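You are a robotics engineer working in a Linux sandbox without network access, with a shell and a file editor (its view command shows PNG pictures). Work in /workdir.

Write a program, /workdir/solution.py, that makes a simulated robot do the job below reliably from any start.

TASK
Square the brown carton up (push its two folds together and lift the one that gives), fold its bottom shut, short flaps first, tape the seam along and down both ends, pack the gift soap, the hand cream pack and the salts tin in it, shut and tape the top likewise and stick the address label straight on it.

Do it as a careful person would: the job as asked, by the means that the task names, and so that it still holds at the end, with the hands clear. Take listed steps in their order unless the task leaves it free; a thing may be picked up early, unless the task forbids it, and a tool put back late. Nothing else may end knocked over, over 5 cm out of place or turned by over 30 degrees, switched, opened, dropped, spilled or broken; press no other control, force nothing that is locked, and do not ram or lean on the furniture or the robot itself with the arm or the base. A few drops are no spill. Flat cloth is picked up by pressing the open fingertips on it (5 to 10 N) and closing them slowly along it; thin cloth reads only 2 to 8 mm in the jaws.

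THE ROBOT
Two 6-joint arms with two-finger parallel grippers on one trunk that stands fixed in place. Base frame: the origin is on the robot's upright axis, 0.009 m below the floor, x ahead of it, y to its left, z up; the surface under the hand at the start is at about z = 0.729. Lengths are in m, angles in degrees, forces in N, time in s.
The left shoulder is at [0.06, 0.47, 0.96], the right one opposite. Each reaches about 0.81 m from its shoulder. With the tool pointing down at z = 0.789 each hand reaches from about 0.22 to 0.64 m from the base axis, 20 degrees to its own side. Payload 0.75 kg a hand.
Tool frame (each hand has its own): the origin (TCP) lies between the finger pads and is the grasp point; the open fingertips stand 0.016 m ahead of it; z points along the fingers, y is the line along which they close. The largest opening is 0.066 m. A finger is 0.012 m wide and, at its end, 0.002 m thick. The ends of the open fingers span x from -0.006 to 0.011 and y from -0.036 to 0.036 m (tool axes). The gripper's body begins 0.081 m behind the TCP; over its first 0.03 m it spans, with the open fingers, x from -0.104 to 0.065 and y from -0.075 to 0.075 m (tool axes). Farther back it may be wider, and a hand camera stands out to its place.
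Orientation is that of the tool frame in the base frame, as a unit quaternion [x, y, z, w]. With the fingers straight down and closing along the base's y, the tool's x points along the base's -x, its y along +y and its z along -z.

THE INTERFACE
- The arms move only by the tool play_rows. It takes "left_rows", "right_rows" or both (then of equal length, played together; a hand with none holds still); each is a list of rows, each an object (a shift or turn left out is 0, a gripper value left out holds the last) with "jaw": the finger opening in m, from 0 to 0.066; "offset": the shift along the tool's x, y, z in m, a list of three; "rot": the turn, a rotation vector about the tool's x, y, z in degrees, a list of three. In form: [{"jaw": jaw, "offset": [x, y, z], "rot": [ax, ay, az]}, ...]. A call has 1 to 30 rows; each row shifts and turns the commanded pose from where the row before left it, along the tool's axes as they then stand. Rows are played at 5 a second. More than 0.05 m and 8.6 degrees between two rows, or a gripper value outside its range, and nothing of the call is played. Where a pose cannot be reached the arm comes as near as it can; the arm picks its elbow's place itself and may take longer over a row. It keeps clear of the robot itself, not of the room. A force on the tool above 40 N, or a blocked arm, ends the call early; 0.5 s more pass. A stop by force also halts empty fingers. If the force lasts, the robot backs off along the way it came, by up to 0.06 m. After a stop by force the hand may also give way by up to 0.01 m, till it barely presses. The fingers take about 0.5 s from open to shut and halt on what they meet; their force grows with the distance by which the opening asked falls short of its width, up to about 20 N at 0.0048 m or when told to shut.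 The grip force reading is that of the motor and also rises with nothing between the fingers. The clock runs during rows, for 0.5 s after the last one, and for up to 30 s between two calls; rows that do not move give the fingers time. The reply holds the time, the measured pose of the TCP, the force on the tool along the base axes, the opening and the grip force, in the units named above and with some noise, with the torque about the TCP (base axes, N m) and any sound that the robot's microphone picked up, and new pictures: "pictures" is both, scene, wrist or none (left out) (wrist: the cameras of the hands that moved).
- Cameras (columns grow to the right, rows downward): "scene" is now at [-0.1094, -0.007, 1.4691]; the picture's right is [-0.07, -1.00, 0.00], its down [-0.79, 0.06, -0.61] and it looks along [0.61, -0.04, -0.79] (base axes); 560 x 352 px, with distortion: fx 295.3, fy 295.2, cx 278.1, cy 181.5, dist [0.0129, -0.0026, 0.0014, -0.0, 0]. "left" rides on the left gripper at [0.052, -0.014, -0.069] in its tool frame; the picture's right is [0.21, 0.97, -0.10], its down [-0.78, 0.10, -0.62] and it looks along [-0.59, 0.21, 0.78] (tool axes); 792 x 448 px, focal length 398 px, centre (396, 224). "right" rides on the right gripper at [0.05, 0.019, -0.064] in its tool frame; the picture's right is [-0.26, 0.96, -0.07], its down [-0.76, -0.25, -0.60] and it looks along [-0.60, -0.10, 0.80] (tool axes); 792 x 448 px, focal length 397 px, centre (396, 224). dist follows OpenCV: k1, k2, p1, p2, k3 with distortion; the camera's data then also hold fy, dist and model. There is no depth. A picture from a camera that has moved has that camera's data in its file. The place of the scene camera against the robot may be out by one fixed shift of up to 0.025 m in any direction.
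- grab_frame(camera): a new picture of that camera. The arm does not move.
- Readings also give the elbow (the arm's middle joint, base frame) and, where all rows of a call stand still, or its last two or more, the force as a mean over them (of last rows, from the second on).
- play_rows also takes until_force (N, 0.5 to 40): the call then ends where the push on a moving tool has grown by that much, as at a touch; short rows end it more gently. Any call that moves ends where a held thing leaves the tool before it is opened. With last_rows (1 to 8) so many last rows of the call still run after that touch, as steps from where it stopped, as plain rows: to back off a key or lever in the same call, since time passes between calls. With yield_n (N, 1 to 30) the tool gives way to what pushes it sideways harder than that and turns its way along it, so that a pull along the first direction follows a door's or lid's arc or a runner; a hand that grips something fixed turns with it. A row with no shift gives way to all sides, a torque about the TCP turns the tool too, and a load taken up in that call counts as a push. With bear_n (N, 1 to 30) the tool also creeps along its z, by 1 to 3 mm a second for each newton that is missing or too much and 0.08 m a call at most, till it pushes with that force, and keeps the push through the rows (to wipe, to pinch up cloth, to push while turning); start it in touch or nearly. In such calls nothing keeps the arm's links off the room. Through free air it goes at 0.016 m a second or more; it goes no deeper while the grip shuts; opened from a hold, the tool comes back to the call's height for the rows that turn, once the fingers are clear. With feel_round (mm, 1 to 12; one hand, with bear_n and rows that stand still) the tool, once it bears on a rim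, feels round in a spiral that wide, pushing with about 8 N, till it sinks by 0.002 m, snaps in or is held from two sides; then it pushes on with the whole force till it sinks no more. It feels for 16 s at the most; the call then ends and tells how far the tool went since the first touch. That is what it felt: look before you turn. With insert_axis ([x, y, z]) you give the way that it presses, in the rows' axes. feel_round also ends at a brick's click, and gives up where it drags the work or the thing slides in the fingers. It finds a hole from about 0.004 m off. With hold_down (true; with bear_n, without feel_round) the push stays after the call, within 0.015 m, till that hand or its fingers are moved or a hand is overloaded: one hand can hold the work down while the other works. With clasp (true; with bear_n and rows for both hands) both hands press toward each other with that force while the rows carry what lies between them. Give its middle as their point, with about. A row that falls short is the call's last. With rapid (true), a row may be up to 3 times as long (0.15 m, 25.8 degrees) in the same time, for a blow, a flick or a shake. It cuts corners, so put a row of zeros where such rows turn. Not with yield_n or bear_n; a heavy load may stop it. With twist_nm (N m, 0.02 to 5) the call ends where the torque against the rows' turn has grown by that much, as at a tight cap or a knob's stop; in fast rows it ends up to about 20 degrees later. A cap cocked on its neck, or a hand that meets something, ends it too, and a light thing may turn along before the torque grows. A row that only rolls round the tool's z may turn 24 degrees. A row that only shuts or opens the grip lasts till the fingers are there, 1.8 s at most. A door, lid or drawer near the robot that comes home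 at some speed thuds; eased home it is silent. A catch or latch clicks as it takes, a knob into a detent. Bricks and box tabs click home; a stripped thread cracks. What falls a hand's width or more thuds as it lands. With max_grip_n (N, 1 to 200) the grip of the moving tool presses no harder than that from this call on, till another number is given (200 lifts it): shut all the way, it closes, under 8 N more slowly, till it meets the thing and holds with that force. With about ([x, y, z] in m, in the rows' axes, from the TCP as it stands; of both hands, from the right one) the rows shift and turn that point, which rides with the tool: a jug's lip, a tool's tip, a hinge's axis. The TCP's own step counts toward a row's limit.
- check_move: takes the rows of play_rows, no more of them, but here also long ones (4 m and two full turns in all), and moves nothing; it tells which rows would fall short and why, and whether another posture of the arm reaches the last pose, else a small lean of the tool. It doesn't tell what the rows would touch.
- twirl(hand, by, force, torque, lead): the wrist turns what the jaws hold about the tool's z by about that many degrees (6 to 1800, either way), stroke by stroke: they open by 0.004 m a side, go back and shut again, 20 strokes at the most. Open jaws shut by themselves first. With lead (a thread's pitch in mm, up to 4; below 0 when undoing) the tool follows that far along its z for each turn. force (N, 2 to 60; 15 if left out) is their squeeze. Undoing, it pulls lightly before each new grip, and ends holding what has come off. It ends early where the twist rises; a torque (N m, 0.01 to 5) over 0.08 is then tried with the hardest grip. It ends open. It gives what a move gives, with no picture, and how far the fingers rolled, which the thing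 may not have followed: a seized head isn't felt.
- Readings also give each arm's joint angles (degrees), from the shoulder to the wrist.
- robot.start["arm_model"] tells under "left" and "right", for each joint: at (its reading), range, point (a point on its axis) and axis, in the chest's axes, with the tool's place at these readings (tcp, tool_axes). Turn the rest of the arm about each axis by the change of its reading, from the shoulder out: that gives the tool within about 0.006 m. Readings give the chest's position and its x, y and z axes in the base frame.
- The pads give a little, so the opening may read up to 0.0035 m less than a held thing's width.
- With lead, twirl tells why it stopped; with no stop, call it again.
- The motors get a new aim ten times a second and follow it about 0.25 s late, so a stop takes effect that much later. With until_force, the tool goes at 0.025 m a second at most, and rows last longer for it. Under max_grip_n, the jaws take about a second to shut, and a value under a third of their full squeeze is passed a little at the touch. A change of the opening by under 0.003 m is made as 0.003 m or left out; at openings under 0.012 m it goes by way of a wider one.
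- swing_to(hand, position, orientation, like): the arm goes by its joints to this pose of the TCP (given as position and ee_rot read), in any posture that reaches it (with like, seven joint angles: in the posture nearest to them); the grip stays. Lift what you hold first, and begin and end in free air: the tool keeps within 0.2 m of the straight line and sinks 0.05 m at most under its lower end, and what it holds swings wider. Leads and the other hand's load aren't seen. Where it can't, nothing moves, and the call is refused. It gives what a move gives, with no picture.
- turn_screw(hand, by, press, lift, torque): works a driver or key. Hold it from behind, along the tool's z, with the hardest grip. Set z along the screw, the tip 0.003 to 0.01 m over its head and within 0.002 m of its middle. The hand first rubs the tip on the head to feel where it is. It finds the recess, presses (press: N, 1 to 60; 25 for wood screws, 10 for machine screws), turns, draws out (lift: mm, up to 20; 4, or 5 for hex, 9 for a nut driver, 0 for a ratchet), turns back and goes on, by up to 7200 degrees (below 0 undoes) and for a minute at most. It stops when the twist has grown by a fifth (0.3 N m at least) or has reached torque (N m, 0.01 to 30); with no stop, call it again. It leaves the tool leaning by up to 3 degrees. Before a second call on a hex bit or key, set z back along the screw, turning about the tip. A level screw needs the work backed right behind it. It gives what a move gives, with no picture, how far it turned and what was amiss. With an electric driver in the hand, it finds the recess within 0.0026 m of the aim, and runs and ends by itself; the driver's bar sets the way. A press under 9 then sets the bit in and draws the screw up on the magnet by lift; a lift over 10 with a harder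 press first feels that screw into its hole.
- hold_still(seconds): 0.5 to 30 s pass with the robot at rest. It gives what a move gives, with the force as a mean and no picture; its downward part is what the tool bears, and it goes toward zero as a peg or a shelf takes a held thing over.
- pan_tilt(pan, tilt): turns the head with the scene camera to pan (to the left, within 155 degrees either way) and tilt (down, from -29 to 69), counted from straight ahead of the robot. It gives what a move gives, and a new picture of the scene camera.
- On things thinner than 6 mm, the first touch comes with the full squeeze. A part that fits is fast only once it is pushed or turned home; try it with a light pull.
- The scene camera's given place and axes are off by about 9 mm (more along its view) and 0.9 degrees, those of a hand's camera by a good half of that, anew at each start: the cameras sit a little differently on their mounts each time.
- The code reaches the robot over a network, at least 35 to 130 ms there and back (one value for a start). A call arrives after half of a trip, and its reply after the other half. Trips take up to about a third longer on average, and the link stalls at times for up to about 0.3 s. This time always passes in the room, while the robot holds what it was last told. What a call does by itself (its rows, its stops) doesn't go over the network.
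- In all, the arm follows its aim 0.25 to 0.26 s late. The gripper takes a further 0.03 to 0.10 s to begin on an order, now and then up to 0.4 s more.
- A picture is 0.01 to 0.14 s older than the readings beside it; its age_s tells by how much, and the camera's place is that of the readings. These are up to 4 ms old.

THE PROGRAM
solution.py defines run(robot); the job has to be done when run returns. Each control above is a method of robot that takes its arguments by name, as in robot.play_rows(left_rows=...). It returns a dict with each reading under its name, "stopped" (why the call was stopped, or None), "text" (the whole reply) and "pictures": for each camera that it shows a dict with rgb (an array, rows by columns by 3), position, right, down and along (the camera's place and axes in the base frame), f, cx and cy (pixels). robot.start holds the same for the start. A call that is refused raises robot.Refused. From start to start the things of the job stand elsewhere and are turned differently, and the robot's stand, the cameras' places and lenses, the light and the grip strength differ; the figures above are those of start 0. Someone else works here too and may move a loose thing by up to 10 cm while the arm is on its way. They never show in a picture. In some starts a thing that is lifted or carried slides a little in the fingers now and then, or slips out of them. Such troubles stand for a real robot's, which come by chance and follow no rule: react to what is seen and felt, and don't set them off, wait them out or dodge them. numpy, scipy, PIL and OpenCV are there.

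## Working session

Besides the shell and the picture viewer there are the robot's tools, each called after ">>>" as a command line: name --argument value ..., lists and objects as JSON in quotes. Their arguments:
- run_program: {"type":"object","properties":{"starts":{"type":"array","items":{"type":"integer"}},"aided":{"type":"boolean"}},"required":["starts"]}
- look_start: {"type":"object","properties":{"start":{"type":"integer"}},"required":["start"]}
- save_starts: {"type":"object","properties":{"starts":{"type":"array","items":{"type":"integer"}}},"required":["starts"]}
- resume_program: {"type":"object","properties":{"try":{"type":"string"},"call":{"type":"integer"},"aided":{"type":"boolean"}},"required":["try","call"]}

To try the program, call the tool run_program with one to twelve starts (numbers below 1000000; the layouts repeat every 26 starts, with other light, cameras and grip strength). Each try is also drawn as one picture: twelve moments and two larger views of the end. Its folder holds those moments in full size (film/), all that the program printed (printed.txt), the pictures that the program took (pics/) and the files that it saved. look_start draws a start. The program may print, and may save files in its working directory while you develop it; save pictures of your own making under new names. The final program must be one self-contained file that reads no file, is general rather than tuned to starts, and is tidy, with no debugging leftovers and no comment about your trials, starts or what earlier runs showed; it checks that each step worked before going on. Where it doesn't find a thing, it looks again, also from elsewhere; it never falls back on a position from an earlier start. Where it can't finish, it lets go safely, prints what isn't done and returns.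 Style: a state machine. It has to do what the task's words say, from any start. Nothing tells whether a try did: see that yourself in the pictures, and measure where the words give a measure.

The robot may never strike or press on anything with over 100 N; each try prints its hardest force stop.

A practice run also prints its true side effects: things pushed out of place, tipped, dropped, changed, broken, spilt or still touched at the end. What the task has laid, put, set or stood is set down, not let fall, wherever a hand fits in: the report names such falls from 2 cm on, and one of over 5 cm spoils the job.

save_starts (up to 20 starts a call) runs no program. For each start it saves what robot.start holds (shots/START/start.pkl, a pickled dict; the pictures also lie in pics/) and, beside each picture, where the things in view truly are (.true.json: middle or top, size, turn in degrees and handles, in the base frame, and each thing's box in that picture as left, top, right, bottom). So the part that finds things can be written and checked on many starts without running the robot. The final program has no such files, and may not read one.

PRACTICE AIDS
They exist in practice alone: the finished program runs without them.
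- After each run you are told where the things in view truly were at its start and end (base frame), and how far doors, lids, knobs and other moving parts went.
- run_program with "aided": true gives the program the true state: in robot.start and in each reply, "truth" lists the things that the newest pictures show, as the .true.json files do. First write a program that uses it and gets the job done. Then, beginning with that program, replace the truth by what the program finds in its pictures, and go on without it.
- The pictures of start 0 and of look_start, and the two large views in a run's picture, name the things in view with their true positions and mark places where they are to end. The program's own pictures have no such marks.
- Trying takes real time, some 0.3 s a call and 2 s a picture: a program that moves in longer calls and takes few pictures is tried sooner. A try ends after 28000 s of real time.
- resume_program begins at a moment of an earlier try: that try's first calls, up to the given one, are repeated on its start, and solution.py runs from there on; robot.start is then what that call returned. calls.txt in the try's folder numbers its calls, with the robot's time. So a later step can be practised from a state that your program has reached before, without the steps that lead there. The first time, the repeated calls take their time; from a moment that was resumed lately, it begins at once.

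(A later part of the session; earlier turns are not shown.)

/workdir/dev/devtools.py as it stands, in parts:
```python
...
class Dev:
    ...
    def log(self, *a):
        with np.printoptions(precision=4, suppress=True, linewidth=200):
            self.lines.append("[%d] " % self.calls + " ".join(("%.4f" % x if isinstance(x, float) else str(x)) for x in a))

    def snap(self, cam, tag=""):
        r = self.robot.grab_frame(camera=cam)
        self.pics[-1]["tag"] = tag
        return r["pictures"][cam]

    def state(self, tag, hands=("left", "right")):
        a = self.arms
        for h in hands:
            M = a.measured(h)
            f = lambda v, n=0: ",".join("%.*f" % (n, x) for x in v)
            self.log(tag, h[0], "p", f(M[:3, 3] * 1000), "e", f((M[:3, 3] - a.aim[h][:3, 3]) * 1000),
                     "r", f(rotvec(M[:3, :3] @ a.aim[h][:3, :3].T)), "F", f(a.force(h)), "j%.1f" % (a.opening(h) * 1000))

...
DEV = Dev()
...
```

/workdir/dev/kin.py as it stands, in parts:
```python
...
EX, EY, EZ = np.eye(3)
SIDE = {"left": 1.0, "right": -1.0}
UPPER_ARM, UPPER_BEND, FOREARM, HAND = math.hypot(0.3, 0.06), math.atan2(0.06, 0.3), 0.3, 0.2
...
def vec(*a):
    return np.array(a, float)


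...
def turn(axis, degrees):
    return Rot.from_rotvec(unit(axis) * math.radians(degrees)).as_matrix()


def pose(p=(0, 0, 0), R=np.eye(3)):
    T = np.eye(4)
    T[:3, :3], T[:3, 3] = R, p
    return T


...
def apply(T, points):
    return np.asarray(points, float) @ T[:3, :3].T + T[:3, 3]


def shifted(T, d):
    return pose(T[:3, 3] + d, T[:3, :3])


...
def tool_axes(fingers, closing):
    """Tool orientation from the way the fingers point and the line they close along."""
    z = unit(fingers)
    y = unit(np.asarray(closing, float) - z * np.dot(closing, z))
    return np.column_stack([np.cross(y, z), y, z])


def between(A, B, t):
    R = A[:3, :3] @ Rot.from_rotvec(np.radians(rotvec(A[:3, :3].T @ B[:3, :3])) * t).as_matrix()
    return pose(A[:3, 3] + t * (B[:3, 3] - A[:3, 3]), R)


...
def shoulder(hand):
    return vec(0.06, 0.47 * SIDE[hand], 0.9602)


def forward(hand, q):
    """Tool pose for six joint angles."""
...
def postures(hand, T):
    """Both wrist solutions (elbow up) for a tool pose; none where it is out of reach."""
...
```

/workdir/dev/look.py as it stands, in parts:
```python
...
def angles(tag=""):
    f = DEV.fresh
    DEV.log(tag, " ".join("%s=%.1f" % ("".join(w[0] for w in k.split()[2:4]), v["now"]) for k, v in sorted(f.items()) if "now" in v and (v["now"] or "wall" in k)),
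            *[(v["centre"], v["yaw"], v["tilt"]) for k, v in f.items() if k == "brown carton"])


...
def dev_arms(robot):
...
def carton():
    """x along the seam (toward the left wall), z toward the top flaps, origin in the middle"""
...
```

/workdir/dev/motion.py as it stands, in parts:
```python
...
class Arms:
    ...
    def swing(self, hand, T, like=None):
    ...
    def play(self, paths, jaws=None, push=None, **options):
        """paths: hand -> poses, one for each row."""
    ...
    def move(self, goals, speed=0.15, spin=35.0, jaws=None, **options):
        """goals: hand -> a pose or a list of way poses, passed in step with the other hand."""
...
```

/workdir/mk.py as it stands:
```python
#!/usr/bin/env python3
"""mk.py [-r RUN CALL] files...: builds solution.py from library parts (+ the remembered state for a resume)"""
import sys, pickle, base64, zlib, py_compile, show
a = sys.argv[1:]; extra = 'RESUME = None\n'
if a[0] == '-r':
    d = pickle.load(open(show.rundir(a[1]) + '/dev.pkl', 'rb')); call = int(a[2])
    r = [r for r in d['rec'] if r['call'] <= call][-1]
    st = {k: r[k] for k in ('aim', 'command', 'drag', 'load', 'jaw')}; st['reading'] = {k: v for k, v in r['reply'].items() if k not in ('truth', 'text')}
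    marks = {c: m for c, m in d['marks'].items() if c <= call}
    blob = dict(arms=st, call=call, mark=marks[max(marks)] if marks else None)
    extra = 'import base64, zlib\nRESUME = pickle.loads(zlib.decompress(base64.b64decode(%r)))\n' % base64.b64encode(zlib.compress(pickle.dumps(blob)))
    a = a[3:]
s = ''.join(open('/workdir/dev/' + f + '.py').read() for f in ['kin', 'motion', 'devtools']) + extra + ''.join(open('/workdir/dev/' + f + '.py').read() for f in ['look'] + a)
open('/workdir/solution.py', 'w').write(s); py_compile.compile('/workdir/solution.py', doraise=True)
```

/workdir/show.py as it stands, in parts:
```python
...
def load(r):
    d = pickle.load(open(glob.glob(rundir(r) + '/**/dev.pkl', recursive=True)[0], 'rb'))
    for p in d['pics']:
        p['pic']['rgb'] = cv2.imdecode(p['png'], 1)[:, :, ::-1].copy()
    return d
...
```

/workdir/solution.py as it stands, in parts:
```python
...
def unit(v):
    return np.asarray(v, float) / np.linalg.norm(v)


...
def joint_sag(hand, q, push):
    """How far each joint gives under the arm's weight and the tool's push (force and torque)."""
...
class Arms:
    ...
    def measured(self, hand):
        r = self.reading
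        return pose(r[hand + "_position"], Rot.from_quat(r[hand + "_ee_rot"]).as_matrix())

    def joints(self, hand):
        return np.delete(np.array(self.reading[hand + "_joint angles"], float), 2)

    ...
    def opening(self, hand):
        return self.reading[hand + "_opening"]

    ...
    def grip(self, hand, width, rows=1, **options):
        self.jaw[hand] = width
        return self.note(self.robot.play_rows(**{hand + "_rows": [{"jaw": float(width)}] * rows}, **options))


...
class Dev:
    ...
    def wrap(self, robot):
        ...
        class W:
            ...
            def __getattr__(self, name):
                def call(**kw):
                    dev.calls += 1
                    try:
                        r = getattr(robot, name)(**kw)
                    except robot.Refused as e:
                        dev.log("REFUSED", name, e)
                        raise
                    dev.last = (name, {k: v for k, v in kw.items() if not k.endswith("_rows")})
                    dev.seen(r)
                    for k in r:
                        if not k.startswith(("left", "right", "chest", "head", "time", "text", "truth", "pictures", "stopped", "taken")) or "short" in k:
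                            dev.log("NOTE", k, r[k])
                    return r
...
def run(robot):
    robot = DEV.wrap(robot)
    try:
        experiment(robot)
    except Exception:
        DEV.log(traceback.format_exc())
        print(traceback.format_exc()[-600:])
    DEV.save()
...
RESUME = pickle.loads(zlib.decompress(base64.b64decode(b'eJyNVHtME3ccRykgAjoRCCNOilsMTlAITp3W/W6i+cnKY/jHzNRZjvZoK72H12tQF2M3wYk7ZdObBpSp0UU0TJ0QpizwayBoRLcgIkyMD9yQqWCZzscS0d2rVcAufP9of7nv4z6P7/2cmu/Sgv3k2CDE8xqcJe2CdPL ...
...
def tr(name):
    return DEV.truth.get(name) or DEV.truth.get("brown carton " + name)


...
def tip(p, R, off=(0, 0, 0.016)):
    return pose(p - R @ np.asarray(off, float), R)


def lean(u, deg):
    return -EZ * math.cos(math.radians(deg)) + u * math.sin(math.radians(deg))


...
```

>>> resume_program --try "runs/018_start19" --call 59 --aided true

```text
start 19: the program ran to its end; ended at 128 s after 15 calls; force stops 0; side effects: none; picture: runs/024_start19/film.png
truly, at the start (base frame, m): brown carton middle [0.35, 0.069, 0.729], turned -87.0 degrees; gift soap middle [0.319, 0.418, 0.749], turned 69.0 degrees; brown carton inside top [0.306, 0.066, 0.806], turned -87.0 degrees; hand cream pack middle [0.413, 0.371, 0.75], turned 53.0 degrees; salts tin middle [0.483, 0.356, 0.754], turned -176.0 degrees; address label middle [0.461, -0.417, 0.811], turned -81.0 degrees; brown carton back wall middle [0.359, -0.081, 0.738], turned to 178.0 degrees (shut 90.0, open 0.0); order tray middle [0.399, 0.384, 0.733], turned -110.0 degrees; brown carton left wall middle [0.348, 0.104, 0.736], turned to 2.0 degrees (shut 90.0, open 0.0); brown carton back bottom flap middle [0.27, -0.086, 0.738], turned to 0.0 degrees (shut 90.0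, open 0.0); brown carton back top flap middle [0.448, -0.075, 0.738], turned to 0.0 degrees (shut 90.0, open 0.0); brown carton front bottom flap middle [0.261, 0.064, 0.729], turned to 0.0 degrees (shut 90.0, open 0.0); brown carton front top flap middle [0.439, 0.074, 0.729], turned to 0.0 degrees (shut 90.0, open 0.0); brown carton left bottom flap middle [0.263, 0.099, 0.736], turned to 0.0 degrees (shut 90.0, open 0.0); brown carton left top flap middle [0.433, 0.109, 0.736], turned to 0.0 degrees (shut 90.0, open 0.0); red tape gun middle [0.431, -0.274, 0.764], turned 9.0 degrees
truly, at the end (base frame, m): brown carton middle [0.233, 0.051, 0.854], turned -83.0 degrees; gift soap middle [0.321, 0.418, 0.749], turned 69.0 degrees; brown carton inside top [0.309, 0.061, 0.898], turned -83.0 degrees; hand cream pack middle [0.416, 0.371, 0.75], turned 54.0 degrees; salts tin middle [0.485, 0.356, 0.754], turned -176.0 degrees; address label middle [0.461, -0.417, 0.811], turned -81.0 degrees; brown carton right wall middle [0.319, -0.085, 0.854], turned to 62.5 degrees (shut 90.0, open 0.0); brown carton left wall middle [0.292, 0.137, 0.854], turned to 62.5 degrees (shut 90.0, open 0.0); brown carton right bottom flap middle [0.319, -0.085, 0.939], turned to 0.1 degrees (shut 90.0, open 0.0); brown carton left bottom flap middle [0.292, 0.137, 0.939], turned to -0.1 degrees (shut 90.0, open 0.0); brown carton right top flap middle [0.319, -0.085, 0.769], turned to -0.0 degrees (shut 90.0, open 0.0); brown carton left top flap middle [0.292, 0.137, 0.769], turned to -1.2 degrees (shut 90.0, open 0.0); red tape gun middle [0.431, -0.274, 0.764], turned 9.0 degrees; brown carton back wall middle [0.378, 0.0, 0.854], turned to 117.5 degrees (shut 90.0, open 0.0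); brown carton back bottom flap middle [0.378, 0.0, 0.943], turned to 0.0 degrees (shut 90.0, open 0.0); brown carton back top flap middle [0.378, 0.0, 0.765], turned to 0.1 degrees (shut 90.0, open 0.0)
truly, parts that move: brown carton back wall turns from 90 (shut) to 0 (open) degrees: 178 at the start, 87.2 to 178 on the way, 117.5 at the end; brown carton left wall turns from 90 (shut) to 0 (open) degrees: 2 at the start, 2 to 92.8 on the way, 62.5 at the end; brown carton back bottom flap turns from 90 (shut) to 0 (open) degrees: 0 at the start, 0 to 0.1 on the way, 0 at the end; brown carton back top flap turns from 90 (shut) to 0 (open) degrees: 0 at the start, 0 to 0.1 on the way, 0.1 at the end; brown carton front bottom flap turns from 90 (shut) to 0 (open) degrees: 0 at the start, 0 to 0.3 on the way, 0.3 at the end; brown carton front top flap turns from 90 (shut) to 0 (open) degrees: 0 at the start, 0 to 4 on the way, 4 at the end; brown carton left bottom flap turns from 90 (shut) to 0 (open) degrees: 0 at the start, -0.1 to 0 on the way, -0.1 at the end; brown carton left top flap turns from 90 (shut) to 0 (open) degrees: 0 at the start, -1.6 to 0 on the way, -1.2 at the end
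```

```bash
cd /workdir && ./lg && ./show.py l 2 3 4 5 -c 2 -s 0.8
```

```text
[60] [[-0.1807  0.      0.9835  0.379 ]
 [ 0.9835  0.      0.1807  0.0135]
 [ 0.      1.     -0.      0.806 ]
 [ 0.      0.      0.      1.    ]]
[61] [ 0.512   0.6024 -0.6124] [array([ 42.5636,  26.9442, 140.1892, 163.4041,  56.9039, 134.7922]), array([ 42.5636,  26.9442, 140.1892, -16.5959, -56.9039, -45.2078])]
[62] [ 0.6926 -0.3811 -0.6124] [array([ 30.0772,  33.1809, 121.1825, 120.4829,  53.9202, 154.3843]), array([ 30.0772,  33.1809, 121.1825, -59.5171, -53.9202, -25.6157])]
[66] clasp l p 352,143,835 e 2,4,-2 r 0,1,1 F -6,14,7 j65.5
[66] clasp r p 403,-121,836 e 7,-7,-1 r -0,1,-2 F 1,-11,2 j66.0
[66]  bb=0.1 bt=0.1 bw=87.3 fb=0.3 lb=-0.1 lt=-0.1 lw=92.8 rb=0.1 rw=92.7 ([0.379, 0.013, 0.729], -80.0, 0)
[67] turned l p 406,118,880 e -6,-11,7 r -1,-0,-1 F -10,4,3 j65.5
[67] turned r p 401,-114,880 e -10,15,6 r 1,-0,1 F -10,-4,5 j66.0
[67]  bb=0.1 bt=0.1 bw=146.0 fb=0.3 lb=-0.1 lt=-1.6 lw=34.0 rb=0.1 rw=34.0 ([0.285, 0.112, 0.856], -85.0, 76)
[69] down l p 409,118,867 e -2,-11,8 r -1,-1,-0 F -4,3,4 j65.5
[69] down r p 402,-115,864 e -9,14,5 r 1,-0,1 F -6,-3,4 j66.0
[69]  bt=0.1 bw=120.8 fb=0.3 lb=-0.1 lt=-1.2 lw=59.2 rb=0.1 rw=59.2 ([0.235, 0.058, 0.854], -82.0, 90)
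[72]  bt=0.1 bw=117.5 lb=-0.1 lt=-1.2 lw=62.5 rb=0.1 rw=62.5 ([0.233, 0.051, 0.854], -83.0, 90)
[72] [[-0.1207  0.9927 -0.      0.3055]
 [ 0.9927  0.1207 -0.      0.0255]
 [ 0.     -0.     -1.      0.854 ]
 [ 0.      0.      0.      1.    ]]
```

View /workdir/tmp/a.png

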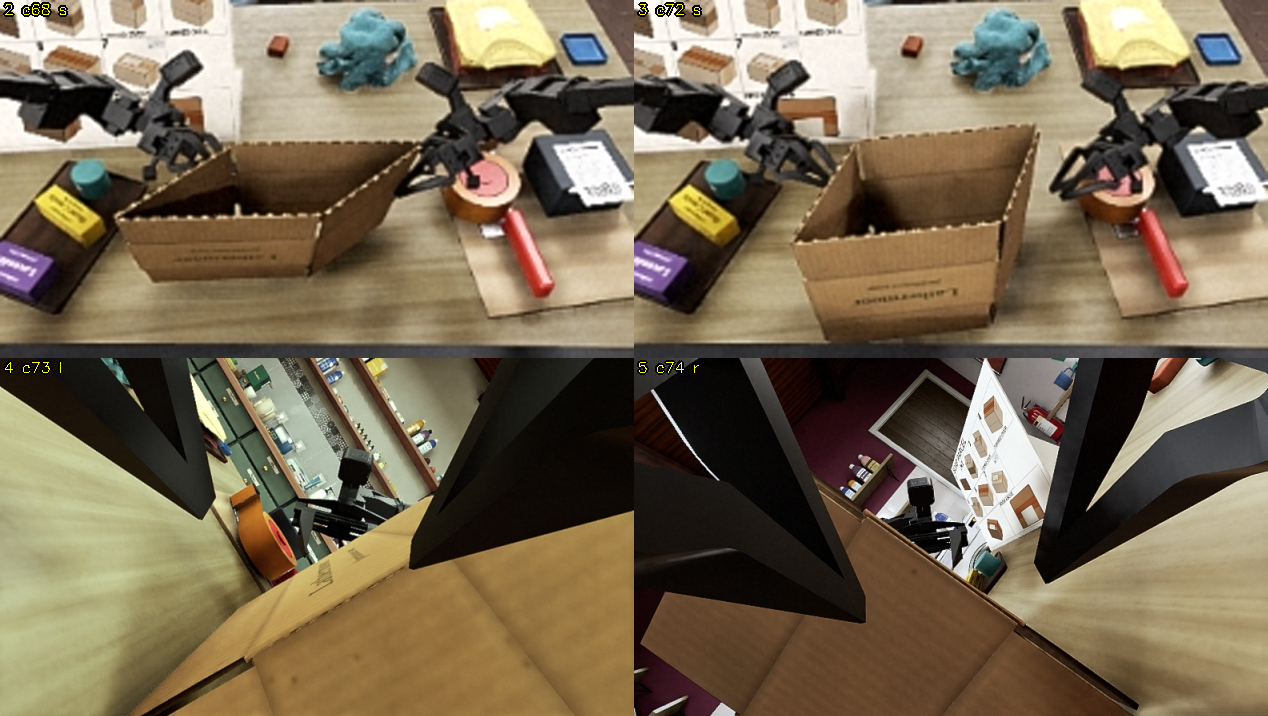

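```bash
cd /workdir
cat > dev/x.py << 'EOF'


def experiment(robot):
    A = dev_arms(robot)
    DEV.snap("scene")
    K = carton()
    def at(h, K, g, back=0):
        d = turn(EX, g) @ EZ
        return K @ pose(vec(SIDE[h] * 0.11, 0.035, -0.108) - d * back, tool_axes(d, EX))
    A.move({h: shifted(A.aim[h], 0.06 * SIDE[h] * EY + 0.03 * EZ) for h in SIDE}, jaws={h: 0.05 for h in SIDE})
    g = 42
    for h in SIDE:
        DEV.log(at(h, K, g)[:3, 0], postures(h, at(h, K, g)))
        A.swing(h, at(h, K, g, 0.07))
    A.move({h: at(h, K, g) for h in SIDE}, speed=0.05); DEV.state("in")
    A.play({h: [at(h, K, g)] * 5 for h in SIDE}, jaws={h: 0 for h in SIDE}); DEV.state("pinch"); angles(); DEV.snap("left"); DEV.snap("right")
    E = pose((0.345, 0.0, 0.727 + 0.1265), np.column_stack([EY, np.cross(-EZ, EY), -EZ]))
    Ks = [shifted(K, 0.04 * EZ)] + [shifted(between(K, E, t), (0.04 - 0.03 * t + 0.03 * math.sin(math.pi * t)) * EZ) for t in np.linspace(0.125, 1, 8)]
    A.move({h: [at(h, k, g) for k in Ks[:1]] for h in SIDE}, speed=0.08, spin=30); angles()
    A.move({h: [at(h, k, g) for k in Ks[1:]] for h in SIDE}, speed=0.08, spin=30); DEV.state("turned"); angles(); DEV.snap("scene")
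    A.move({h: at(h, E, g) for h in SIDE}, speed=0.03); DEV.state("down"); angles()
    A.play({h: [at(h, E, g)] * 3 for h in SIDE}, jaws={h: 0.05 for h in SIDE})
    DEV.snap("scene"); angles(); DEV.log(carton())
EOF
./mk.py -r 18 59 x
```

```text
(no output)
```

>>> resume_program --try "runs/018_start19" --call 59 --aided true

```text
start 19: the program ran to its end; ended at 120 s after 9 calls; force stops 0; side effects: parcel back bottom is still touched; parcel right bottom is still touched; picture: runs/025_start19/film.png
truly, at the start (base frame, m): brown carton middle [0.35, 0.069, 0.729], turned -87.0 degrees; gift soap middle [0.319, 0.418, 0.749], turned 69.0 degrees; brown carton inside top [0.306, 0.066, 0.806], turned -87.0 degrees; hand cream pack middle [0.413, 0.371, 0.75], turned 53.0 degrees; salts tin middle [0.483, 0.356, 0.754], turned -176.0 degrees; address label middle [0.461, -0.417, 0.811], turned -81.0 degrees; brown carton back wall middle [0.359, -0.081, 0.738], turned to 178.0 degrees (shut 90.0, open 0.0); order tray middle [0.399, 0.384, 0.733], turned -110.0 degrees; brown carton left wall middle [0.348, 0.104, 0.736], turned to 2.0 degrees (shut 90.0, open 0.0); brown carton back bottom flap middle [0.27, -0.086, 0.738], turned to 0.0 degrees (shut 90.0, open 0.0); brown carton back top flap middle [0.448, -0.075, 0.738], turned to 0.0 degrees (shut 90.0, open 0.0); brown carton front bottom flap middle [0.261, 0.064, 0.729], turned to 0.0 degrees (shut 90.0, open 0.0); brown carton front top flap middle [0.439, 0.074, 0.729], turned to 0.0 degrees (shut 90.0, open 0.0); brown carton left bottom flap middle [0.263, 0.099, 0.736], turned to 0.0 degrees (shut 90.0, open 0.0); brown carton left top flap middle [0.433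, 0.109, 0.736], turned to 0.0 degrees (shut 90.0, open 0.0); red tape gun middle [0.431, -0.274, 0.764], turned 9.0 degrees
truly, at the end (base frame, m): brown carton middle [0.383, 0.013, 0.746], turned -90.0 degrees; gift soap middle [0.321, 0.418, 0.749], turned 69.0 degrees; brown carton inside top [0.338, 0.023, 0.822], turned -90.0 degrees; hand cream pack middle [0.416, 0.371, 0.75], turned 54.0 degrees; salts tin middle [0.485, 0.356, 0.754], turned -176.0 degrees; address label middle [0.461, -0.417, 0.811], turned -81.0 degrees; brown carton right bottom flap middle [0.298, -0.102, 0.836], turned to -13.1 degrees (shut 90.0, open 0.0); brown carton left bottom flap middle [0.298, 0.128, 0.808], turned to -0.1 degrees (shut 90.0, open 0.0); brown carton back bottom flap middle [0.293, 0.021, 0.895], turned to 6.2 degrees (shut 90.0, open 0.0); brown carton right wall middle [0.382, -0.094, 0.837], turned to 85.6 degrees (shut 90.0, open 0.0); brown carton left wall middle [0.383, 0.128, 0.809], turned to 85.6 degrees (shut 90.0, open 0.0); brown carton back wall middle [0.381, 0.021, 0.9], turned to 94.4 degrees (shut 90.0, open 0.0); brown carton front bottom flap middle [0.295, 0.013, 0.746], turned to 1.3 degrees (shut 90.0, open 0.0); brown carton right top flap middle [0.467, -0.094, 0.838], turned to 0.0 degrees (shut 90.0, open 0.0); brown carton back top flap middle [0.47, 0.021, 0.901], turned to 0.1 degrees (shut 90.0, open 0.0); brown carton left top flap middle [0.468, 0.128, 0.81], turned to -0.1 degrees (shut 90.0, open 0.0)
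truly, parts that move: brown carton back wall turns from 90 (shut) to 0 (open) degrees: 178 at the start, 70.7 to 178 on the way, 94.4 at the end; brown carton left wall turns from 90 (shut) to 0 (open) degrees: 2 at the start, 2 to 109.3 on the way, 85.6 at the end; brown carton back bottom flap turns from 90 (shut) to 0 (open) degrees: 0 at the start, 0 to 7.1 on the way, 6.2 at the end; brown carton back top flap turns from 90 (shut) to 0 (open) degrees: 0 at the start, 0 to 0.1 on the way, 0.1 at the end; brown carton front bottom flap turns from 90 (shut) to 0 (open) degrees: 0 at the start, 0 to 5.3 on the way, 1.3 at the end; brown carton front top flap turns from 90 (shut) to 0 (open) degrees: 0 at the start, 0 to 0 on the way, 0 at the end; brown carton left bottom flap turns from 90 (shut) to 0 (open) degrees: 0 at the start, -0.1 to 0.3 on the way, -0.1 at the end; brown carton left top flap turns from 90 (shut) to 0 (open) degrees: 0 at the start, -0.1 to 0 on the way, -0.1 at the end
       ~~~~~~~~~^^^^^^^^^^^^^^^^^^^^^^^^
  File "solution.py", line 195, in play
    commands = {h: [self.command[h]] + self._commands(h, p, (push or {}).get(h)) for h, p in paths.items()}
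                                       ~~~~~~~~~~~~~~^^^^^^^^^^^^^^^^^^^^^^^^^^^
  File "solution.py", line 184, in _commands
    before, q = q, nearest_posture(hand, T, q)
                   ~~~~~~~~~~~~~~~^^^^^^^^^^^^
  File "solution.py", line 133, in nearest_posture
    raise Trouble(f"the {hand} arm cannot reach {np.round(T[:3, 3], 3)}")
<run_path>.Trouble: the left arm cannot reach [0.38  0.11  0.971]
```

```bash
cd /workdir && ./lg && ./show.py l 2 3 4 5 -c 2 -s 0.7
```

```text
[61] [-0.6581 -0.1209 -0.7431] [array([ 83.2487,  28.2454, 109.2757, -56.7179,  62.5163, 130.564 ]), array([ 83.2487,  28.2454, 109.2757, 123.2821, -62.5163, -49.436 ])]
[62] [-0.6581 -0.1209 -0.7431] [array([ 75.2728,  21.2336, 122.9527, -78.6067,  43.338 , 129.4767]), array([ 75.2728,  21.2336, 122.9527, 101.3933, -43.338 , -50.5233])]
[64] in l p 252,101,842 e -1,-1,1 r -0,-0,0 F -1,-3,4 j49.4
[64] in r p 290,-109,847 e -3,5,6 r 1,-0,0 F -4,-7,7 j50.2
[65] pinch l p 254,102,840 e 1,-0,-1 r -0,-0,0 F 1,-3,2 j0.0
[65] pinch r p 300,-115,847 e 7,-0,6 r -2,-1,1 F -1,-6,11 j4.2
[65]  bb=7.1 bt=0.1 bw=80.9 fb=2.5 lb=-0.1 lt=-0.1 lw=99.1 rb=-9.7 rw=99.1 ([0.387, 0.005, 0.731], -87.0, 2)
[68]  bb=6.2 bt=0.1 bw=94.2 fb=1.3 lb=-0.1 lt=-0.1 lw=85.8 rb=-13.1 rw=85.8 ([0.383, 0.013, 0.746], -90.0, 7)
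[68] Traceback (most recent call last):
  File "solution.py", line 330, in run
    experiment(robot)
    ~~~~~~~~~~^^^^^^^
  File "solution.py", line 456, in experiment
    A.move({h: [at(h, k, g) for k in Ks[1:]] for h in SIDE}, speed=0.08, spin=30); DEV.state("turned"); angles(); DEV.snap("scene")
    ~~~~~~^^^^^^^^^^^^^^^^^^^^^^^^^^^^^^^^^^^^^^^^^^^^^^^^^^^^^^^^^^^^^^^^^^^^^^^
  File "solution.py", line 241, in move
    return self.play(paths, jaws, **options)
           ~~~~~~~~~^^^^^^^^^^^^^^^^^^^^^^^^
  File "solution.py", line 195, in play
    commands = {h: [self.command[h]] + self._commands(h, p, (push or {}).get(h)) for h, p in paths.items()}
                                       ~~~~~~~~~~~~~~^^^^^^^^^^^^^^^^^^^^^^^^^^^
  File "solution.py", line 184, in _commands
    before, q = q, nearest_posture(hand, T, q)
                   ~~~~~~~~~~~~~~~^^^^^^^^^^^^
  File "solution.py", line 133, in nearest_posture
    raise Trouble(f"the {hand} arm cannot reach {np.round(T[:3, 3], 3)}")
<run_path>.Trouble: the left arm cannot reach [0.38  0.11  0.971]
```

View /workdir/tmp/a.png

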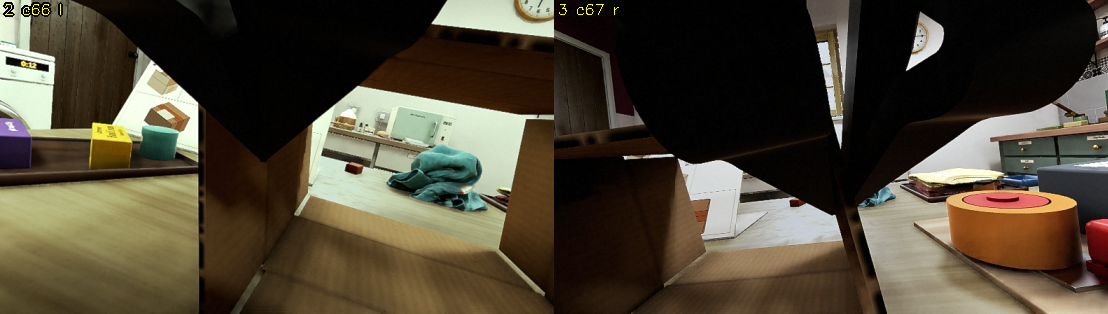

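```bash
cd /workdir
cat > dev/x.py << 'EOF'


def experiment(robot):
    A = dev_arms(robot)
    DEV.snap("scene")
    K = carton(); h = "right"
    def at(K, g=0, back=0):
        R = turn(EX, g) @ tool_axes(EZ, -EY)
        return K @ pose(vec(0, 0.077, -0.047 - back), R)
    A.move({h: shifted(A.aim[h], 0.06 * SIDE[h] * EY + 0.05 * EZ) for h in SIDE}, jaws={h: 0.066 for h in SIDE})
    DEV.log(postures(h, at(K, 30, 0.11)), postures(h, at(K)))
    A.swing(h, shifted(at(K, 30, 0.11), 0.06 * EZ))
    A.move({h: [at(K, 30, 0.11), at(K, 22, 0.06), at(K, 10, 0.025), at(K, 2, -0.008)]}, speed=0.06); DEV.state("in", [h]); angles(); DEV.snap("right")
    K = shifted(K, 0.006 * K[:3, 2])
    A.play({h: [at(K)] * 5}, jaws={h: 0}); DEV.state("pinch", [h]); angles(); DEV.snap("scene")
    E0 = pose((0.345, -0.03, 0.727 + 0.1265), np.column_stack([EY, np.cross(-EZ, EY), -EZ]))
    E = pose((0.37, -0.03, 0.727 + 0.1265), turn(EZ, -120) @ E0[:3, :3])
    A.move({h: at(shifted(K, 0.05 * EZ))}, speed=0.08); angles()
    Ks = [shifted(between(K, E, t), (0.05 - 0.03 * t + 0.05 * math.sin(math.pi * t)) * EZ) for t in np.linspace(0.125, 1, 8)]
    A.move({h: [at(k) for k in Ks]}, speed=0.08, spin=30); DEV.state("turned", [h]); angles(); DEV.snap("scene"); DEV.log(carton())
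    A.move({h: at(E)}, speed=0.03); DEV.state("down", [h]); angles()
    A.play({h: [at(E)] * 3}, jaws={h: 0.04})
    DEV.snap("scene"); angles(); DEV.log(carton())
EOF
./mk.py -r 18 59 x
```

```text
(no output)
```

>>> resume_program --try "runs/018_start19" --call 59 --aided true

```text
start 19: the program ran to its end; ended at 129 s after 14 calls; force stops 0; side effects: parcel back bottom is still touched; picture: runs/026_start19/film.png
truly, at the start (base frame, m): brown carton middle [0.35, 0.069, 0.729], turned -87.0 degrees; gift soap middle [0.319, 0.418, 0.749], turned 69.0 degrees; brown carton inside top [0.306, 0.066, 0.806], turned -87.0 degrees; hand cream pack middle [0.413, 0.371, 0.75], turned 53.0 degrees; salts tin middle [0.483, 0.356, 0.754], turned -176.0 degrees; address label middle [0.461, -0.417, 0.811], turned -81.0 degrees; brown carton back wall middle [0.359, -0.081, 0.738], turned to 178.0 degrees (shut 90.0, open 0.0); order tray middle [0.399, 0.384, 0.733], turned -110.0 degrees; brown carton left wall middle [0.348, 0.104, 0.736], turned to 2.0 degrees (shut 90.0, open 0.0); brown carton back bottom flap middle [0.27, -0.086, 0.738], turned to 0.0 degrees (shut 90.0, open 0.0); brown carton back top flap middle [0.448, -0.075, 0.738], turned to 0.0 degrees (shut 90.0, open 0.0); brown carton front bottom flap middle [0.261, 0.064, 0.729], turned to 0.0 degrees (shut 90.0, open 0.0); brown carton front top flap middle [0.439, 0.074, 0.729], turned to 0.0 degrees (shut 90.0, open 0.0); brown carton left bottom flap middle [0.263, 0.099, 0.736], turned to 0.0 degrees (shut 90.0, open 0.0); brown carton left top flap middle [0.433, 0.109, 0.736], turned to 0.0 degrees (shut 90.0, open 0.0); red tape gun middle [0.431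, -0.274, 0.764], turned 9.0 degrees
truly, at the end (base frame, m): brown carton middle [0.415, 0.039, 0.854], turned 153.0 degrees; gift soap middle [0.321, 0.418, 0.749], turned 69.0 degrees; brown carton inside top [0.38, -0.029, 0.898], turned 153.0 degrees; hand cream pack middle [0.416, 0.371, 0.75], turned 54.0 degrees; salts tin middle [0.485, 0.356, 0.754], turned -176.0 degrees; address label middle [0.461, -0.417, 0.811], turned -81.0 degrees; brown carton back bottom flap middle [0.322, -0.083, 0.943], turned to 0.7 degrees (shut 90.0, open 0.0); brown carton back wall middle [0.322, -0.083, 0.854], turned to 100.7 degrees (shut 90.0, open 0.0); brown carton right bottom flap middle [0.269, 0.029, 0.939], turned to 0.1 degrees (shut 90.0, open 0.0); brown carton left bottom flap middle [0.468, -0.073, 0.939], turned to -0.1 degrees (shut 90.0, open 0.0); brown carton back top flap middle [0.321, -0.084, 0.765], turned to -1.4 degrees (shut 90.0, open 0.0); brown carton right wall middle [0.269, 0.029, 0.854], turned to 79.3 degrees (shut 90.0, open 0.0); brown carton left wall middle [0.468, -0.073, 0.854], turned to 79.3 degrees (shut 90.0, open 0.0); brown carton front bottom flap middle [0.415, 0.039, 0.943], turned to 0.3 degrees (shut 90.0, open 0.0); brown carton right top flap middle [0.269, 0.029, 0.769], turned to 0.0 degrees (shut 90.0, open 0.0); brown carton left top flap middle [0.468, -0.073, 0.769], turned to -0.1 degrees (shut 90.0, open 0.0)
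truly, parts that move: brown carton back wall turns from 90 (shut) to 0 (open) degrees: 178 at the start, 87.3 to 178 on the way, 100.7 at the end; brown carton left wall turns from 90 (shut) to 0 (open) degrees: 2 at the start, 2 to 92.7 on the way, 79.3 at the end; brown carton back bottom flap turns from 90 (shut) to 0 (open) degrees: 0 at the start, 0 to 1.1 on the way, 0.7 at the end; brown carton back top flap turns from 90 (shut) to 0 (open) degrees: 0 at the start, -2.1 to 0.1 on the way, -1.4 at the end; brown carton front bottom flap turns from 90 (shut) to 0 (open) degrees: 0 at the start, 0 to 0.3 on the way, 0.3 at the end; brown carton front top flap turns from 90 (shut) to 0 (open) degrees: 0 at the start, 0 to 0.7 on the way, 0.7 at the end; brown carton left bottom flap turns from 90 (shut) to 0 (open) degrees: 0 at the start, -0.1 to 0 on the way, -0.1 at the end; brown carton left top flap turns from 90 (shut) to 0 (open) degrees: 0 at the start, -0.1 to 0 on the way, -0.1 at the end
```

```bash
cd /workdir && ./lg && ./show.py l 2 3 4 5 -c 2 -s 0.7
```

```text
[61] [array([ 90.7802,  30.6529, 102.3712, -72.6527,  63.4463,  36.3156]), array([  90.7802,   30.6529,  102.3712,  107.3473,  -63.4463, -143.6844])] [array([  80.1675,   47.2712,   94.8161, -106.22  ,   77.7266,   53.8428]), array([  80.16
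[63] in r p 340,6,885 e -0,-1,2 r 0,-0,0 F -2,-11,7 j66.0
[63]  bb=1.1 bt=0.1 bw=87.3 fb=0.3 lb=-0.1 lt=-0.1 lw=92.7 rb=0.1 rw=92.7 ([0.389, 0.013, 0.729], -78.0, 0)
[65] pinch r p 338,5,885 e -1,-1,2 r 0,-0,-0 F -2,-12,5 j2.9
[65]  bb=1.1 bt=0.1 bw=89.6 fb=0.3 ft=0.2 lb=-0.1 lt=-0.1 lw=90.4 rb=0.1 ([0.385, 0.015, 0.734], -78.0, 1)
[67]  bb=1.1 bt=0.1 bw=89.8 fb=0.3 ft=0.2 lb=-0.1 lt=-0.1 lw=90.2 rb=0.1 ([0.385, 0.013, 0.779], -78.0, 2)
[69] turned r p 331,-96,917 e -0,1,-3 r -0,0,-0 F 11,15,-2 j2.6
[69]  bb=1.0 bt=0.1 bw=100.7 fb=0.3 ft=0.7 lb=-0.1 lt=-0.1 lw=79.3 rb=0.1 ([0.414, 0.036, 0.859], 153.0, 90)
[70] [[ 0.8899 -0.4561  0.01    0.367 ]
 [-0.4561 -0.8899 -0.     -0.025 ]
 [ 0.0089 -0.0046 -1.      0.859 ]
 [ 0.      0.      0.      1.    ]]
[71] down r p 333,-93,912 e 2,3,11 r 1,-1,-0 F 6,7,16 j2.9
[71]  bb=0.9 bt=-2.1 bw=100.7 fb=0.3 lb=-0.1 lt=-0.1 lw=79.3 rb=0.1 rw=79.3 ([0.415, 0.04, 0.854], 153.0, 90)
[73]  bb=0.7 bt=-1.4 bw=100.7 fb=0.3 lb=-0.1 lt=-0.1 lw=79.3 rb=0.1 rw=79.3 ([0.415, 0.039, 0.854], 153.0, 90)
[73] [[ 0.8899 -0.4561 -0.      0.3685]
 [-0.4561 -0.8899 -0.     -0.022 ]
 [ 0.      0.     -1.      0.854 ]
 [ 0.      0.      0.      1.    ]]
```

View /workdir/tmp/a.png

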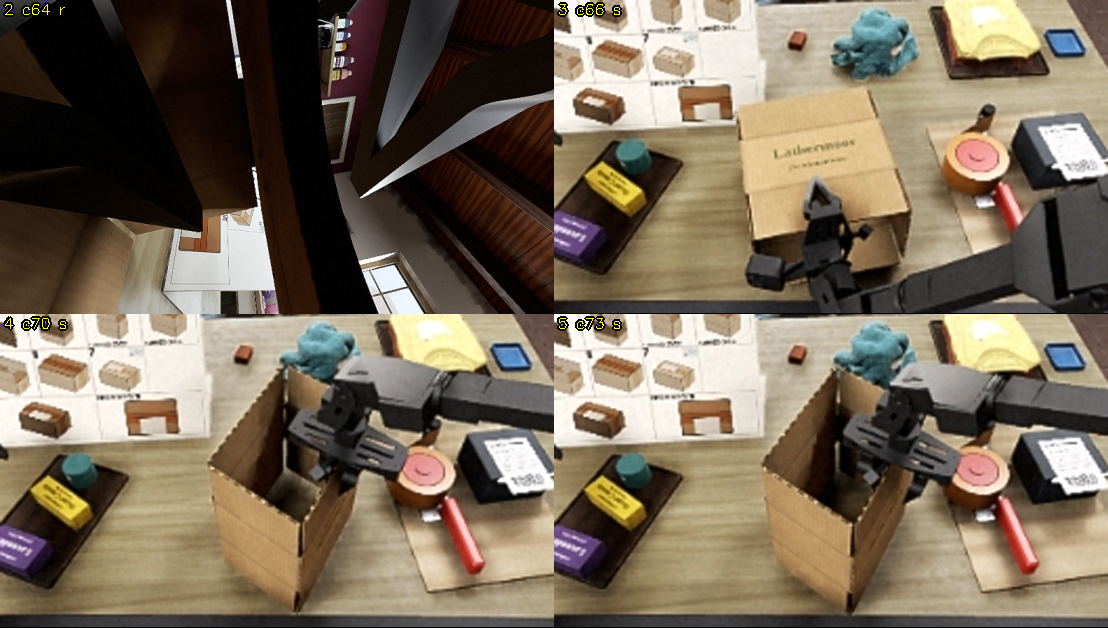

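```bash
cd /workdir
cat > dev/x.py << 'EOF'


def experiment(robot):
    A = dev_arms(robot)
    DEV.snap("scene")
    K = carton()
    H = {}
    for h, n in (("right", "left bottom flap"), ("left", "right bottom flap")):
        p = np.array(tr(n)["pivot"]); a = unit(tr(n)["axis"]); i = np.cross(a, EZ); i *= np.sign(i @ (K[:3, 3] - p))
        H[h] = p, i; DEV.log(n, p, i)
    DEV.marks = {DEV.calls: (K, H)}
    def at(h, r, z, ln=25):
        p, i = H[h]
        return tip(p + r * i + z * EZ, tool_axes(lean(i, ln), np.cross(i, EZ)))
    A.move({"right": shifted(A.aim["right"], 0.105 * EZ)})
    for h in SIDE:
        DEV.log(at(h, 0, 0)[:3, 0], postures(h, at(h, -0.04, 0.09))[:1], postures(h, at(h, 0.035, -0.02))[:1])
    A.move({"right": shifted(A.aim["right"], vec(0.05, -0.12, 0))}, jaws={"right": 0.02})
    A.grip("left", 0.02)
    for h in SIDE:
        A.swing(h, at(h, -0.04, 0.09))
    A.move({h: at(h, -0.03, 0.05) for h in SIDE}); angles()
    for pts in (((0, 0.05), (0.02, 0.04)), ((0.035, 0.02), (0.04, 0.005)), ((0.04, 0.09),), ((0.02, 0.09), (0.02, 0.04), (0.035, 0.005), (0.035, -0.01)), ((0.035, -0.02),)):
        A.move({h: [at(h, *q) for q in pts] for h in SIDE}, speed=0.05); angles(str(pts[-1]))
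    DEV.state("down"); DEV.snap("scene"); DEV.snap("left"); DEV.snap("scene")
    A.move({h: at(h, 0.035, 0.07) for h in SIDE}, speed=0.05); angles("free"); DEV.snap("scene")
EOF
./mk.py -r 26 73 x
```

```text
(no output)
```

>>> resume_program --try "runs/026_start19" --call 73 --aided true

```text
start 19: the program ran to its end; ended at 136 s after 5 calls; force stops 0; side effects: none; picture: runs/027_start19/film.png
truly, at the start (base frame, m): brown carton middle [0.35, 0.069, 0.729], turned -87.0 degrees; gift soap middle [0.319, 0.418, 0.749], turned 69.0 degrees; brown carton inside top [0.306, 0.066, 0.806], turned -87.0 degrees; hand cream pack middle [0.413, 0.371, 0.75], turned 53.0 degrees; salts tin middle [0.483, 0.356, 0.754], turned -176.0 degrees; address label middle [0.461, -0.417, 0.811], turned -81.0 degrees; brown carton back wall middle [0.359, -0.081, 0.738], turned to 178.0 degrees (shut 90.0, open 0.0); order tray middle [0.399, 0.384, 0.733], turned -110.0 degrees; brown carton left wall middle [0.348, 0.104, 0.736], turned to 2.0 degrees (shut 90.0, open 0.0); brown carton back bottom flap middle [0.27, -0.086, 0.738], turned to 0.0 degrees (shut 90.0, open 0.0); brown carton back top flap middle [0.448, -0.075, 0.738], turned to 0.0 degrees (shut 90.0, open 0.0); brown carton front bottom flap middle [0.261, 0.064, 0.729], turned to 0.0 degrees (shut 90.0, open 0.0); brown carton front top flap middle [0.439, 0.074, 0.729], turned to 0.0 degrees (shut 90.0, open 0.0); brown carton left bottom flap middle [0.263, 0.099, 0.736], turned to 0.0 degrees (shut 90.0, open 0.0); brown carton left top flap middle [0.433, 0.109, 0.736], turned to 0.0 degrees (shut 90.0, open 0.0); red tape gun middle [0.431, -0.274, 0.764], turned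 9.0 degrees
truly, at the end (base frame, m): brown carton middle [0.414, 0.038, 0.854], turned 153.0 degrees; gift soap middle [0.321, 0.418, 0.749], turned 69.0 degrees; brown carton inside top [0.38, -0.03, 0.898], turned 153.0 degrees; hand cream pack middle [0.416, 0.371, 0.75], turned 54.0 degrees; address label middle [0.461, -0.417, 0.811], turned -81.0 degrees; brown carton right bottom flap middle [0.268, 0.028, 0.939], turned to 0.1 degrees (shut 90.0, open 0.0); brown carton back bottom flap middle [0.321, -0.084, 0.943], turned to 0.5 degrees (shut 90.0, open 0.0); brown carton right wall middle [0.268, 0.028, 0.854], turned to 79.3 degrees (shut 90.0, open 0.0); brown carton left bottom flap middle [0.467, -0.074, 0.939], turned to -0.1 degrees (shut 90.0, open 0.0); brown carton front bottom flap middle [0.414, 0.038, 0.943], turned to 0.3 degrees (shut 90.0, open 0.0); brown carton back wall middle [0.321, -0.084, 0.854], turned to 100.7 degrees (shut 90.0, open 0.0); brown carton left wall middle [0.467, -0.074, 0.854], turned to 79.3 degrees (shut 90.0, open 0.0); brown carton right top flap middle [0.268, 0.028, 0.769], turned to 0.0 degrees (shut 90.0, open 0.0); red tape gun middle [0.431, -0.274, 0.764], turned 9.0 degrees; brown carton back top flap middle [0.321, -0.084, 0.765], turned to -0.6 degrees (shut 90.0, open 0.0); brown carton left top flap middle [0.467, -0.074, 0.769], turned to -0.1 degrees (shut 90.0, open 0.0)
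truly, parts that move: brown carton back wall turns from 90 (shut) to 0 (open) degrees: 178 at the start, 87.3 to 178 on the way, 100.7 at the end; brown carton left wall turns from 90 (shut) to 0 (open) degrees: 2 at the start, 2 to 92.7 on the way, 79.3 at the end; brown carton back bottom flap turns from 90 (shut) to 0 (open) degrees: 0 at the start, 0 to 1.1 on the way, 0.5 at the end; brown carton back top flap turns from 90 (shut) to 0 (open) degrees: 0 at the start, -2.1 to 0.1 on the way, -0.6 at the end; brown carton front bottom flap turns from 90 (shut) to 0 (open) degrees: 0 at the start, 0 to 0.3 on the way, 0.3 at the end; brown carton front top flap turns from 90 (shut) to 0 (open) degrees: 0 at the start, 0 to 0 on the way, 0 at the end; brown carton left bottom flap turns from 90 (shut) to 0 (open) degrees: 0 at the start, -0.1 to 0 on the way, -0.1 at the end; brown carton left top flap turns from 90 (shut) to 0 (open) degrees: 0 at the start, -0.1 to 0 on the way, -0.1 at the end
Traceback (most recent call last):
  File "solution.py", line 330, in run
    experiment(robot)
    ~~~~~~~~~~^^^^^^^
  File "solution.py", line 457, in experiment
    A.swing(h, at(h, -0.04, 0.09))
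    ~~~~~~~^^^^^^^^^^^^^^^^^^^^^^^
  File "solution.py", line 168, in swing
    q = nearest_posture(hand, T, vec(0, 0, 90, 0, 120, 0) if like is None else like)
  File "solution.py", line 133, in nearest_posture
    raise Trouble(f"the {hand} arm cannot reach {np.round(T[:3, 3], 3)}")
<run_path>.Trouble: the right arm cannot reach [ 0.505 -0.102  1.006]
```

```bash
cd /workdir && ./lg && ./show.py l 2 3 5 -c 2 -s 0.7
```

```text
[74] left bottom flap [ 0.468 -0.073  0.901] [-0.7915  0.6112  0.    ]
[74] right bottom flap [0.269 0.029 0.901] [ 0.7915 -0.6112  0.    ]
[75] [ 0.7173 -0.5539  0.4226] [array([  73.7597,    4.5305,   98.5234,  -17.1677,   57.4923, -137.1265])] [array([  67.9791,   22.8015,   94.3151,  -18.4187,   42.4507, -138.2837])]
[75] [-0.7173  0.5539  0.4226] [] [array([38.703 , 54.9134, 36.3826, 24.3316, 94.5323, 77.0751])]
[78] Traceback (most recent call last):
  File "solution.py", line 330, in run
    experiment(robot)
    ~~~~~~~~~~^^^^^^^
  File "solution.py", line 457, in experiment
    A.swing(h, at(h, -0.04, 0.09))
    ~~~~~~~^^^^^^^^^^^^^^^^^^^^^^^
  File "solution.py", line 168, in swing
    q = nearest_posture(hand, T, vec(0, 0, 90, 0, 120, 0) if like is None else like)
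  File "solution.py", line 133, in nearest_posture
    raise Trouble(f"the {hand} arm cannot reach {np.round(T[:3, 3], 3)}")
<run_path>.Trouble: the right arm cannot reach [ 0.505 -0.102  1.006]
```

View /workdir/tmp/a.png

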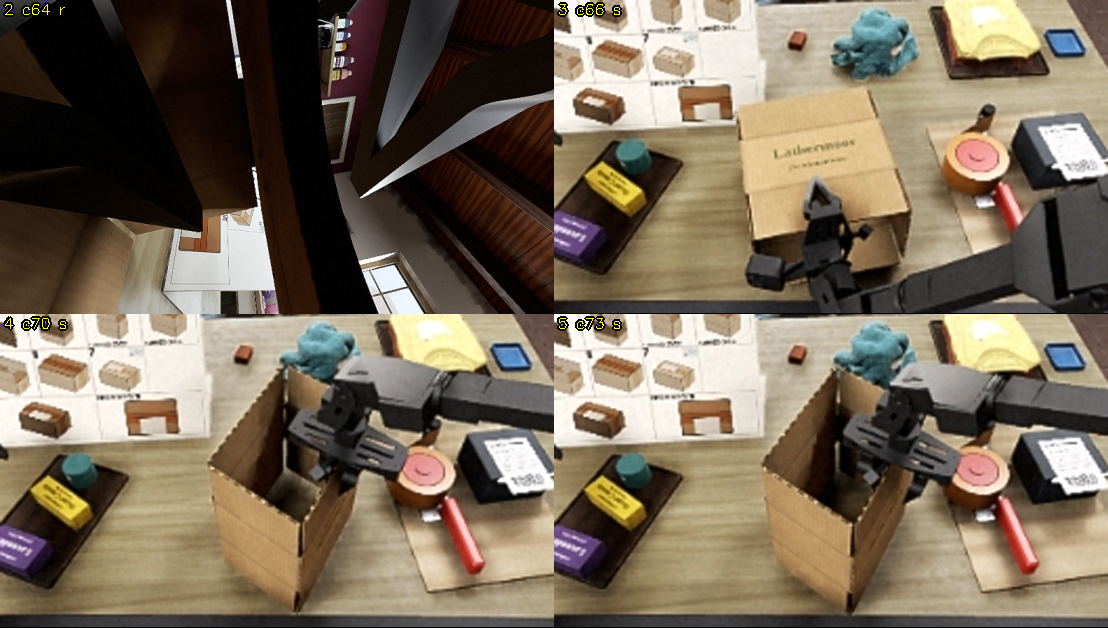

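```bash
cd /workdir && cat >> dev/kin.py << 'EOF'


def within_reach(hand, T, point=(0, 0, 0.016), reach=0.59):
    """The pose, leant about a point of the tool toward the shoulder as far as the arm needs it."""
    p = apply(T, point)
    for _ in range(90):
        wrist = T[:3, 3] - HAND * T[:3, 2]
        if np.linalg.norm(wrist - shoulder(hand)) < reach:
            break
        T = pose(p, turn(np.cross(wrist - p, shoulder(hand) - p), 1)) @ shifted(T, -p)
    return T
EOF
cat > dry.py << 'EOF'
"""dry run of solution.py against a kinematic mock"""
import sys, pickle, numpy as np, show, importlib.util, os
def main(run=None, call=None, start=19):
    spec = importlib.util.spec_from_file_location('S', '/workdir/solution.py'); S = importlib.util.module_from_spec(spec); spec.loader.exec_module(S)
    st = pickle.load(open('/workdir/shots/%d/start.pkl' % start, 'rb')); pics = dict(st['pictures']); truth = {}
    if run:
        d = show.load(run)
        for r in d['rec']:
            if r['call'] <= call: truth.update({t['name']: t for t in r['reply'].get('truth') or []}); st = {**st, **r['reply']}
        for p in d['pics']:
            if p['call'] <= call + 1: truth.update(p['truth']); pics[p['cam']] = p['pic']
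    class R:
        class Refused(Exception): pass
        start = {**st, 'truth': list(truth.values())}
        now = dict(start)
        C = dict(S.RESUME['arms']['command']) if run else {h: S.pose(st[h + '_position'], S.Rot.from_quat(st[h + '_ee_rot']).as_matrix()) for h in S.SIDE}
        def put(s, h, T, like=None):
            s.C[h] = T
            q0 = np.delete(like or s.now[h + '_joint angles'], 2)
            qs = S.postures(h, T)
            q = min(qs, key=lambda p: np.abs(p - q0).sum()) if qs else q0
            q = q + S.joint_sag(h, q, np.zeros(6)); T = S.forward(h, q)
            s.now.update({h + '_position': T[:3, 3].tolist(), h + '_ee_rot': S.Rot.from_matrix(T[:3, :3]).as_quat().tolist(), h + '_joint angles': np.insert(q, 2, 0).tolist()})
        def reply(s, **k): return {**s.now, 'stopped': None, 'pictures': {}, **k}
        def swing_to(s, hand, position, orientation, like):
            s.put(hand, S.pose(position, S.Rot.from_quat(orientation).as_matrix()), like); return s.reply()
        def play_rows(s, **k):
            for h in S.SIDE:
                for r in k.get(h + '_rows', []):
                    o, w = r.get('offset', [0, 0, 0]), r.get('rot', [0, 0, 0])
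                    if np.linalg.norm(o) > 0.05 or np.linalg.norm(w) > 8.6: raise s.Refused('row too long %s %s' % (o, w))
                    s.put(h, s.C[h] @ S.pose(o, S.Rot.from_rotvec(np.radians(w)).as_matrix()))
                    if 'jaw' in r: s.now[h + '_opening'] = r['jaw']
            return s.reply()
        def grab_frame(s, camera): return s.reply(pictures={camera: pics[camera]})
        def pan_tilt(s, **k): return s.grab_frame('scene')
        def hold_still(s, **k): return s.reply()
    os.chdir('/workdir/tmp'); S.run(R())
    bad = [l for l in S.DEV.lines if 'JUMP' in l]
    print('dry:', len(bad), 'jumps', *bad[:2], *[l[-700:] for l in S.DEV.lines if 'Traceback' in l][:0])
EOF
cat >> mk.py << 'EOF'
if '-r' in sys.argv:
    import dry; dry.main(sys.argv[2], int(sys.argv[3]))
EOF
sed -i 's/return tip(p + r \* i + z \* EZ, tool_axes(lean(i, ln), np.cross(i, EZ)))/return within_reach(h, tip(p + r * i + z * EZ, tool_axes(lean(i, ln), np.cross(i, EZ))))/' dev/x.py && ./mk.py -r 26 73 x
```

```text
dry: 0 jumps
```

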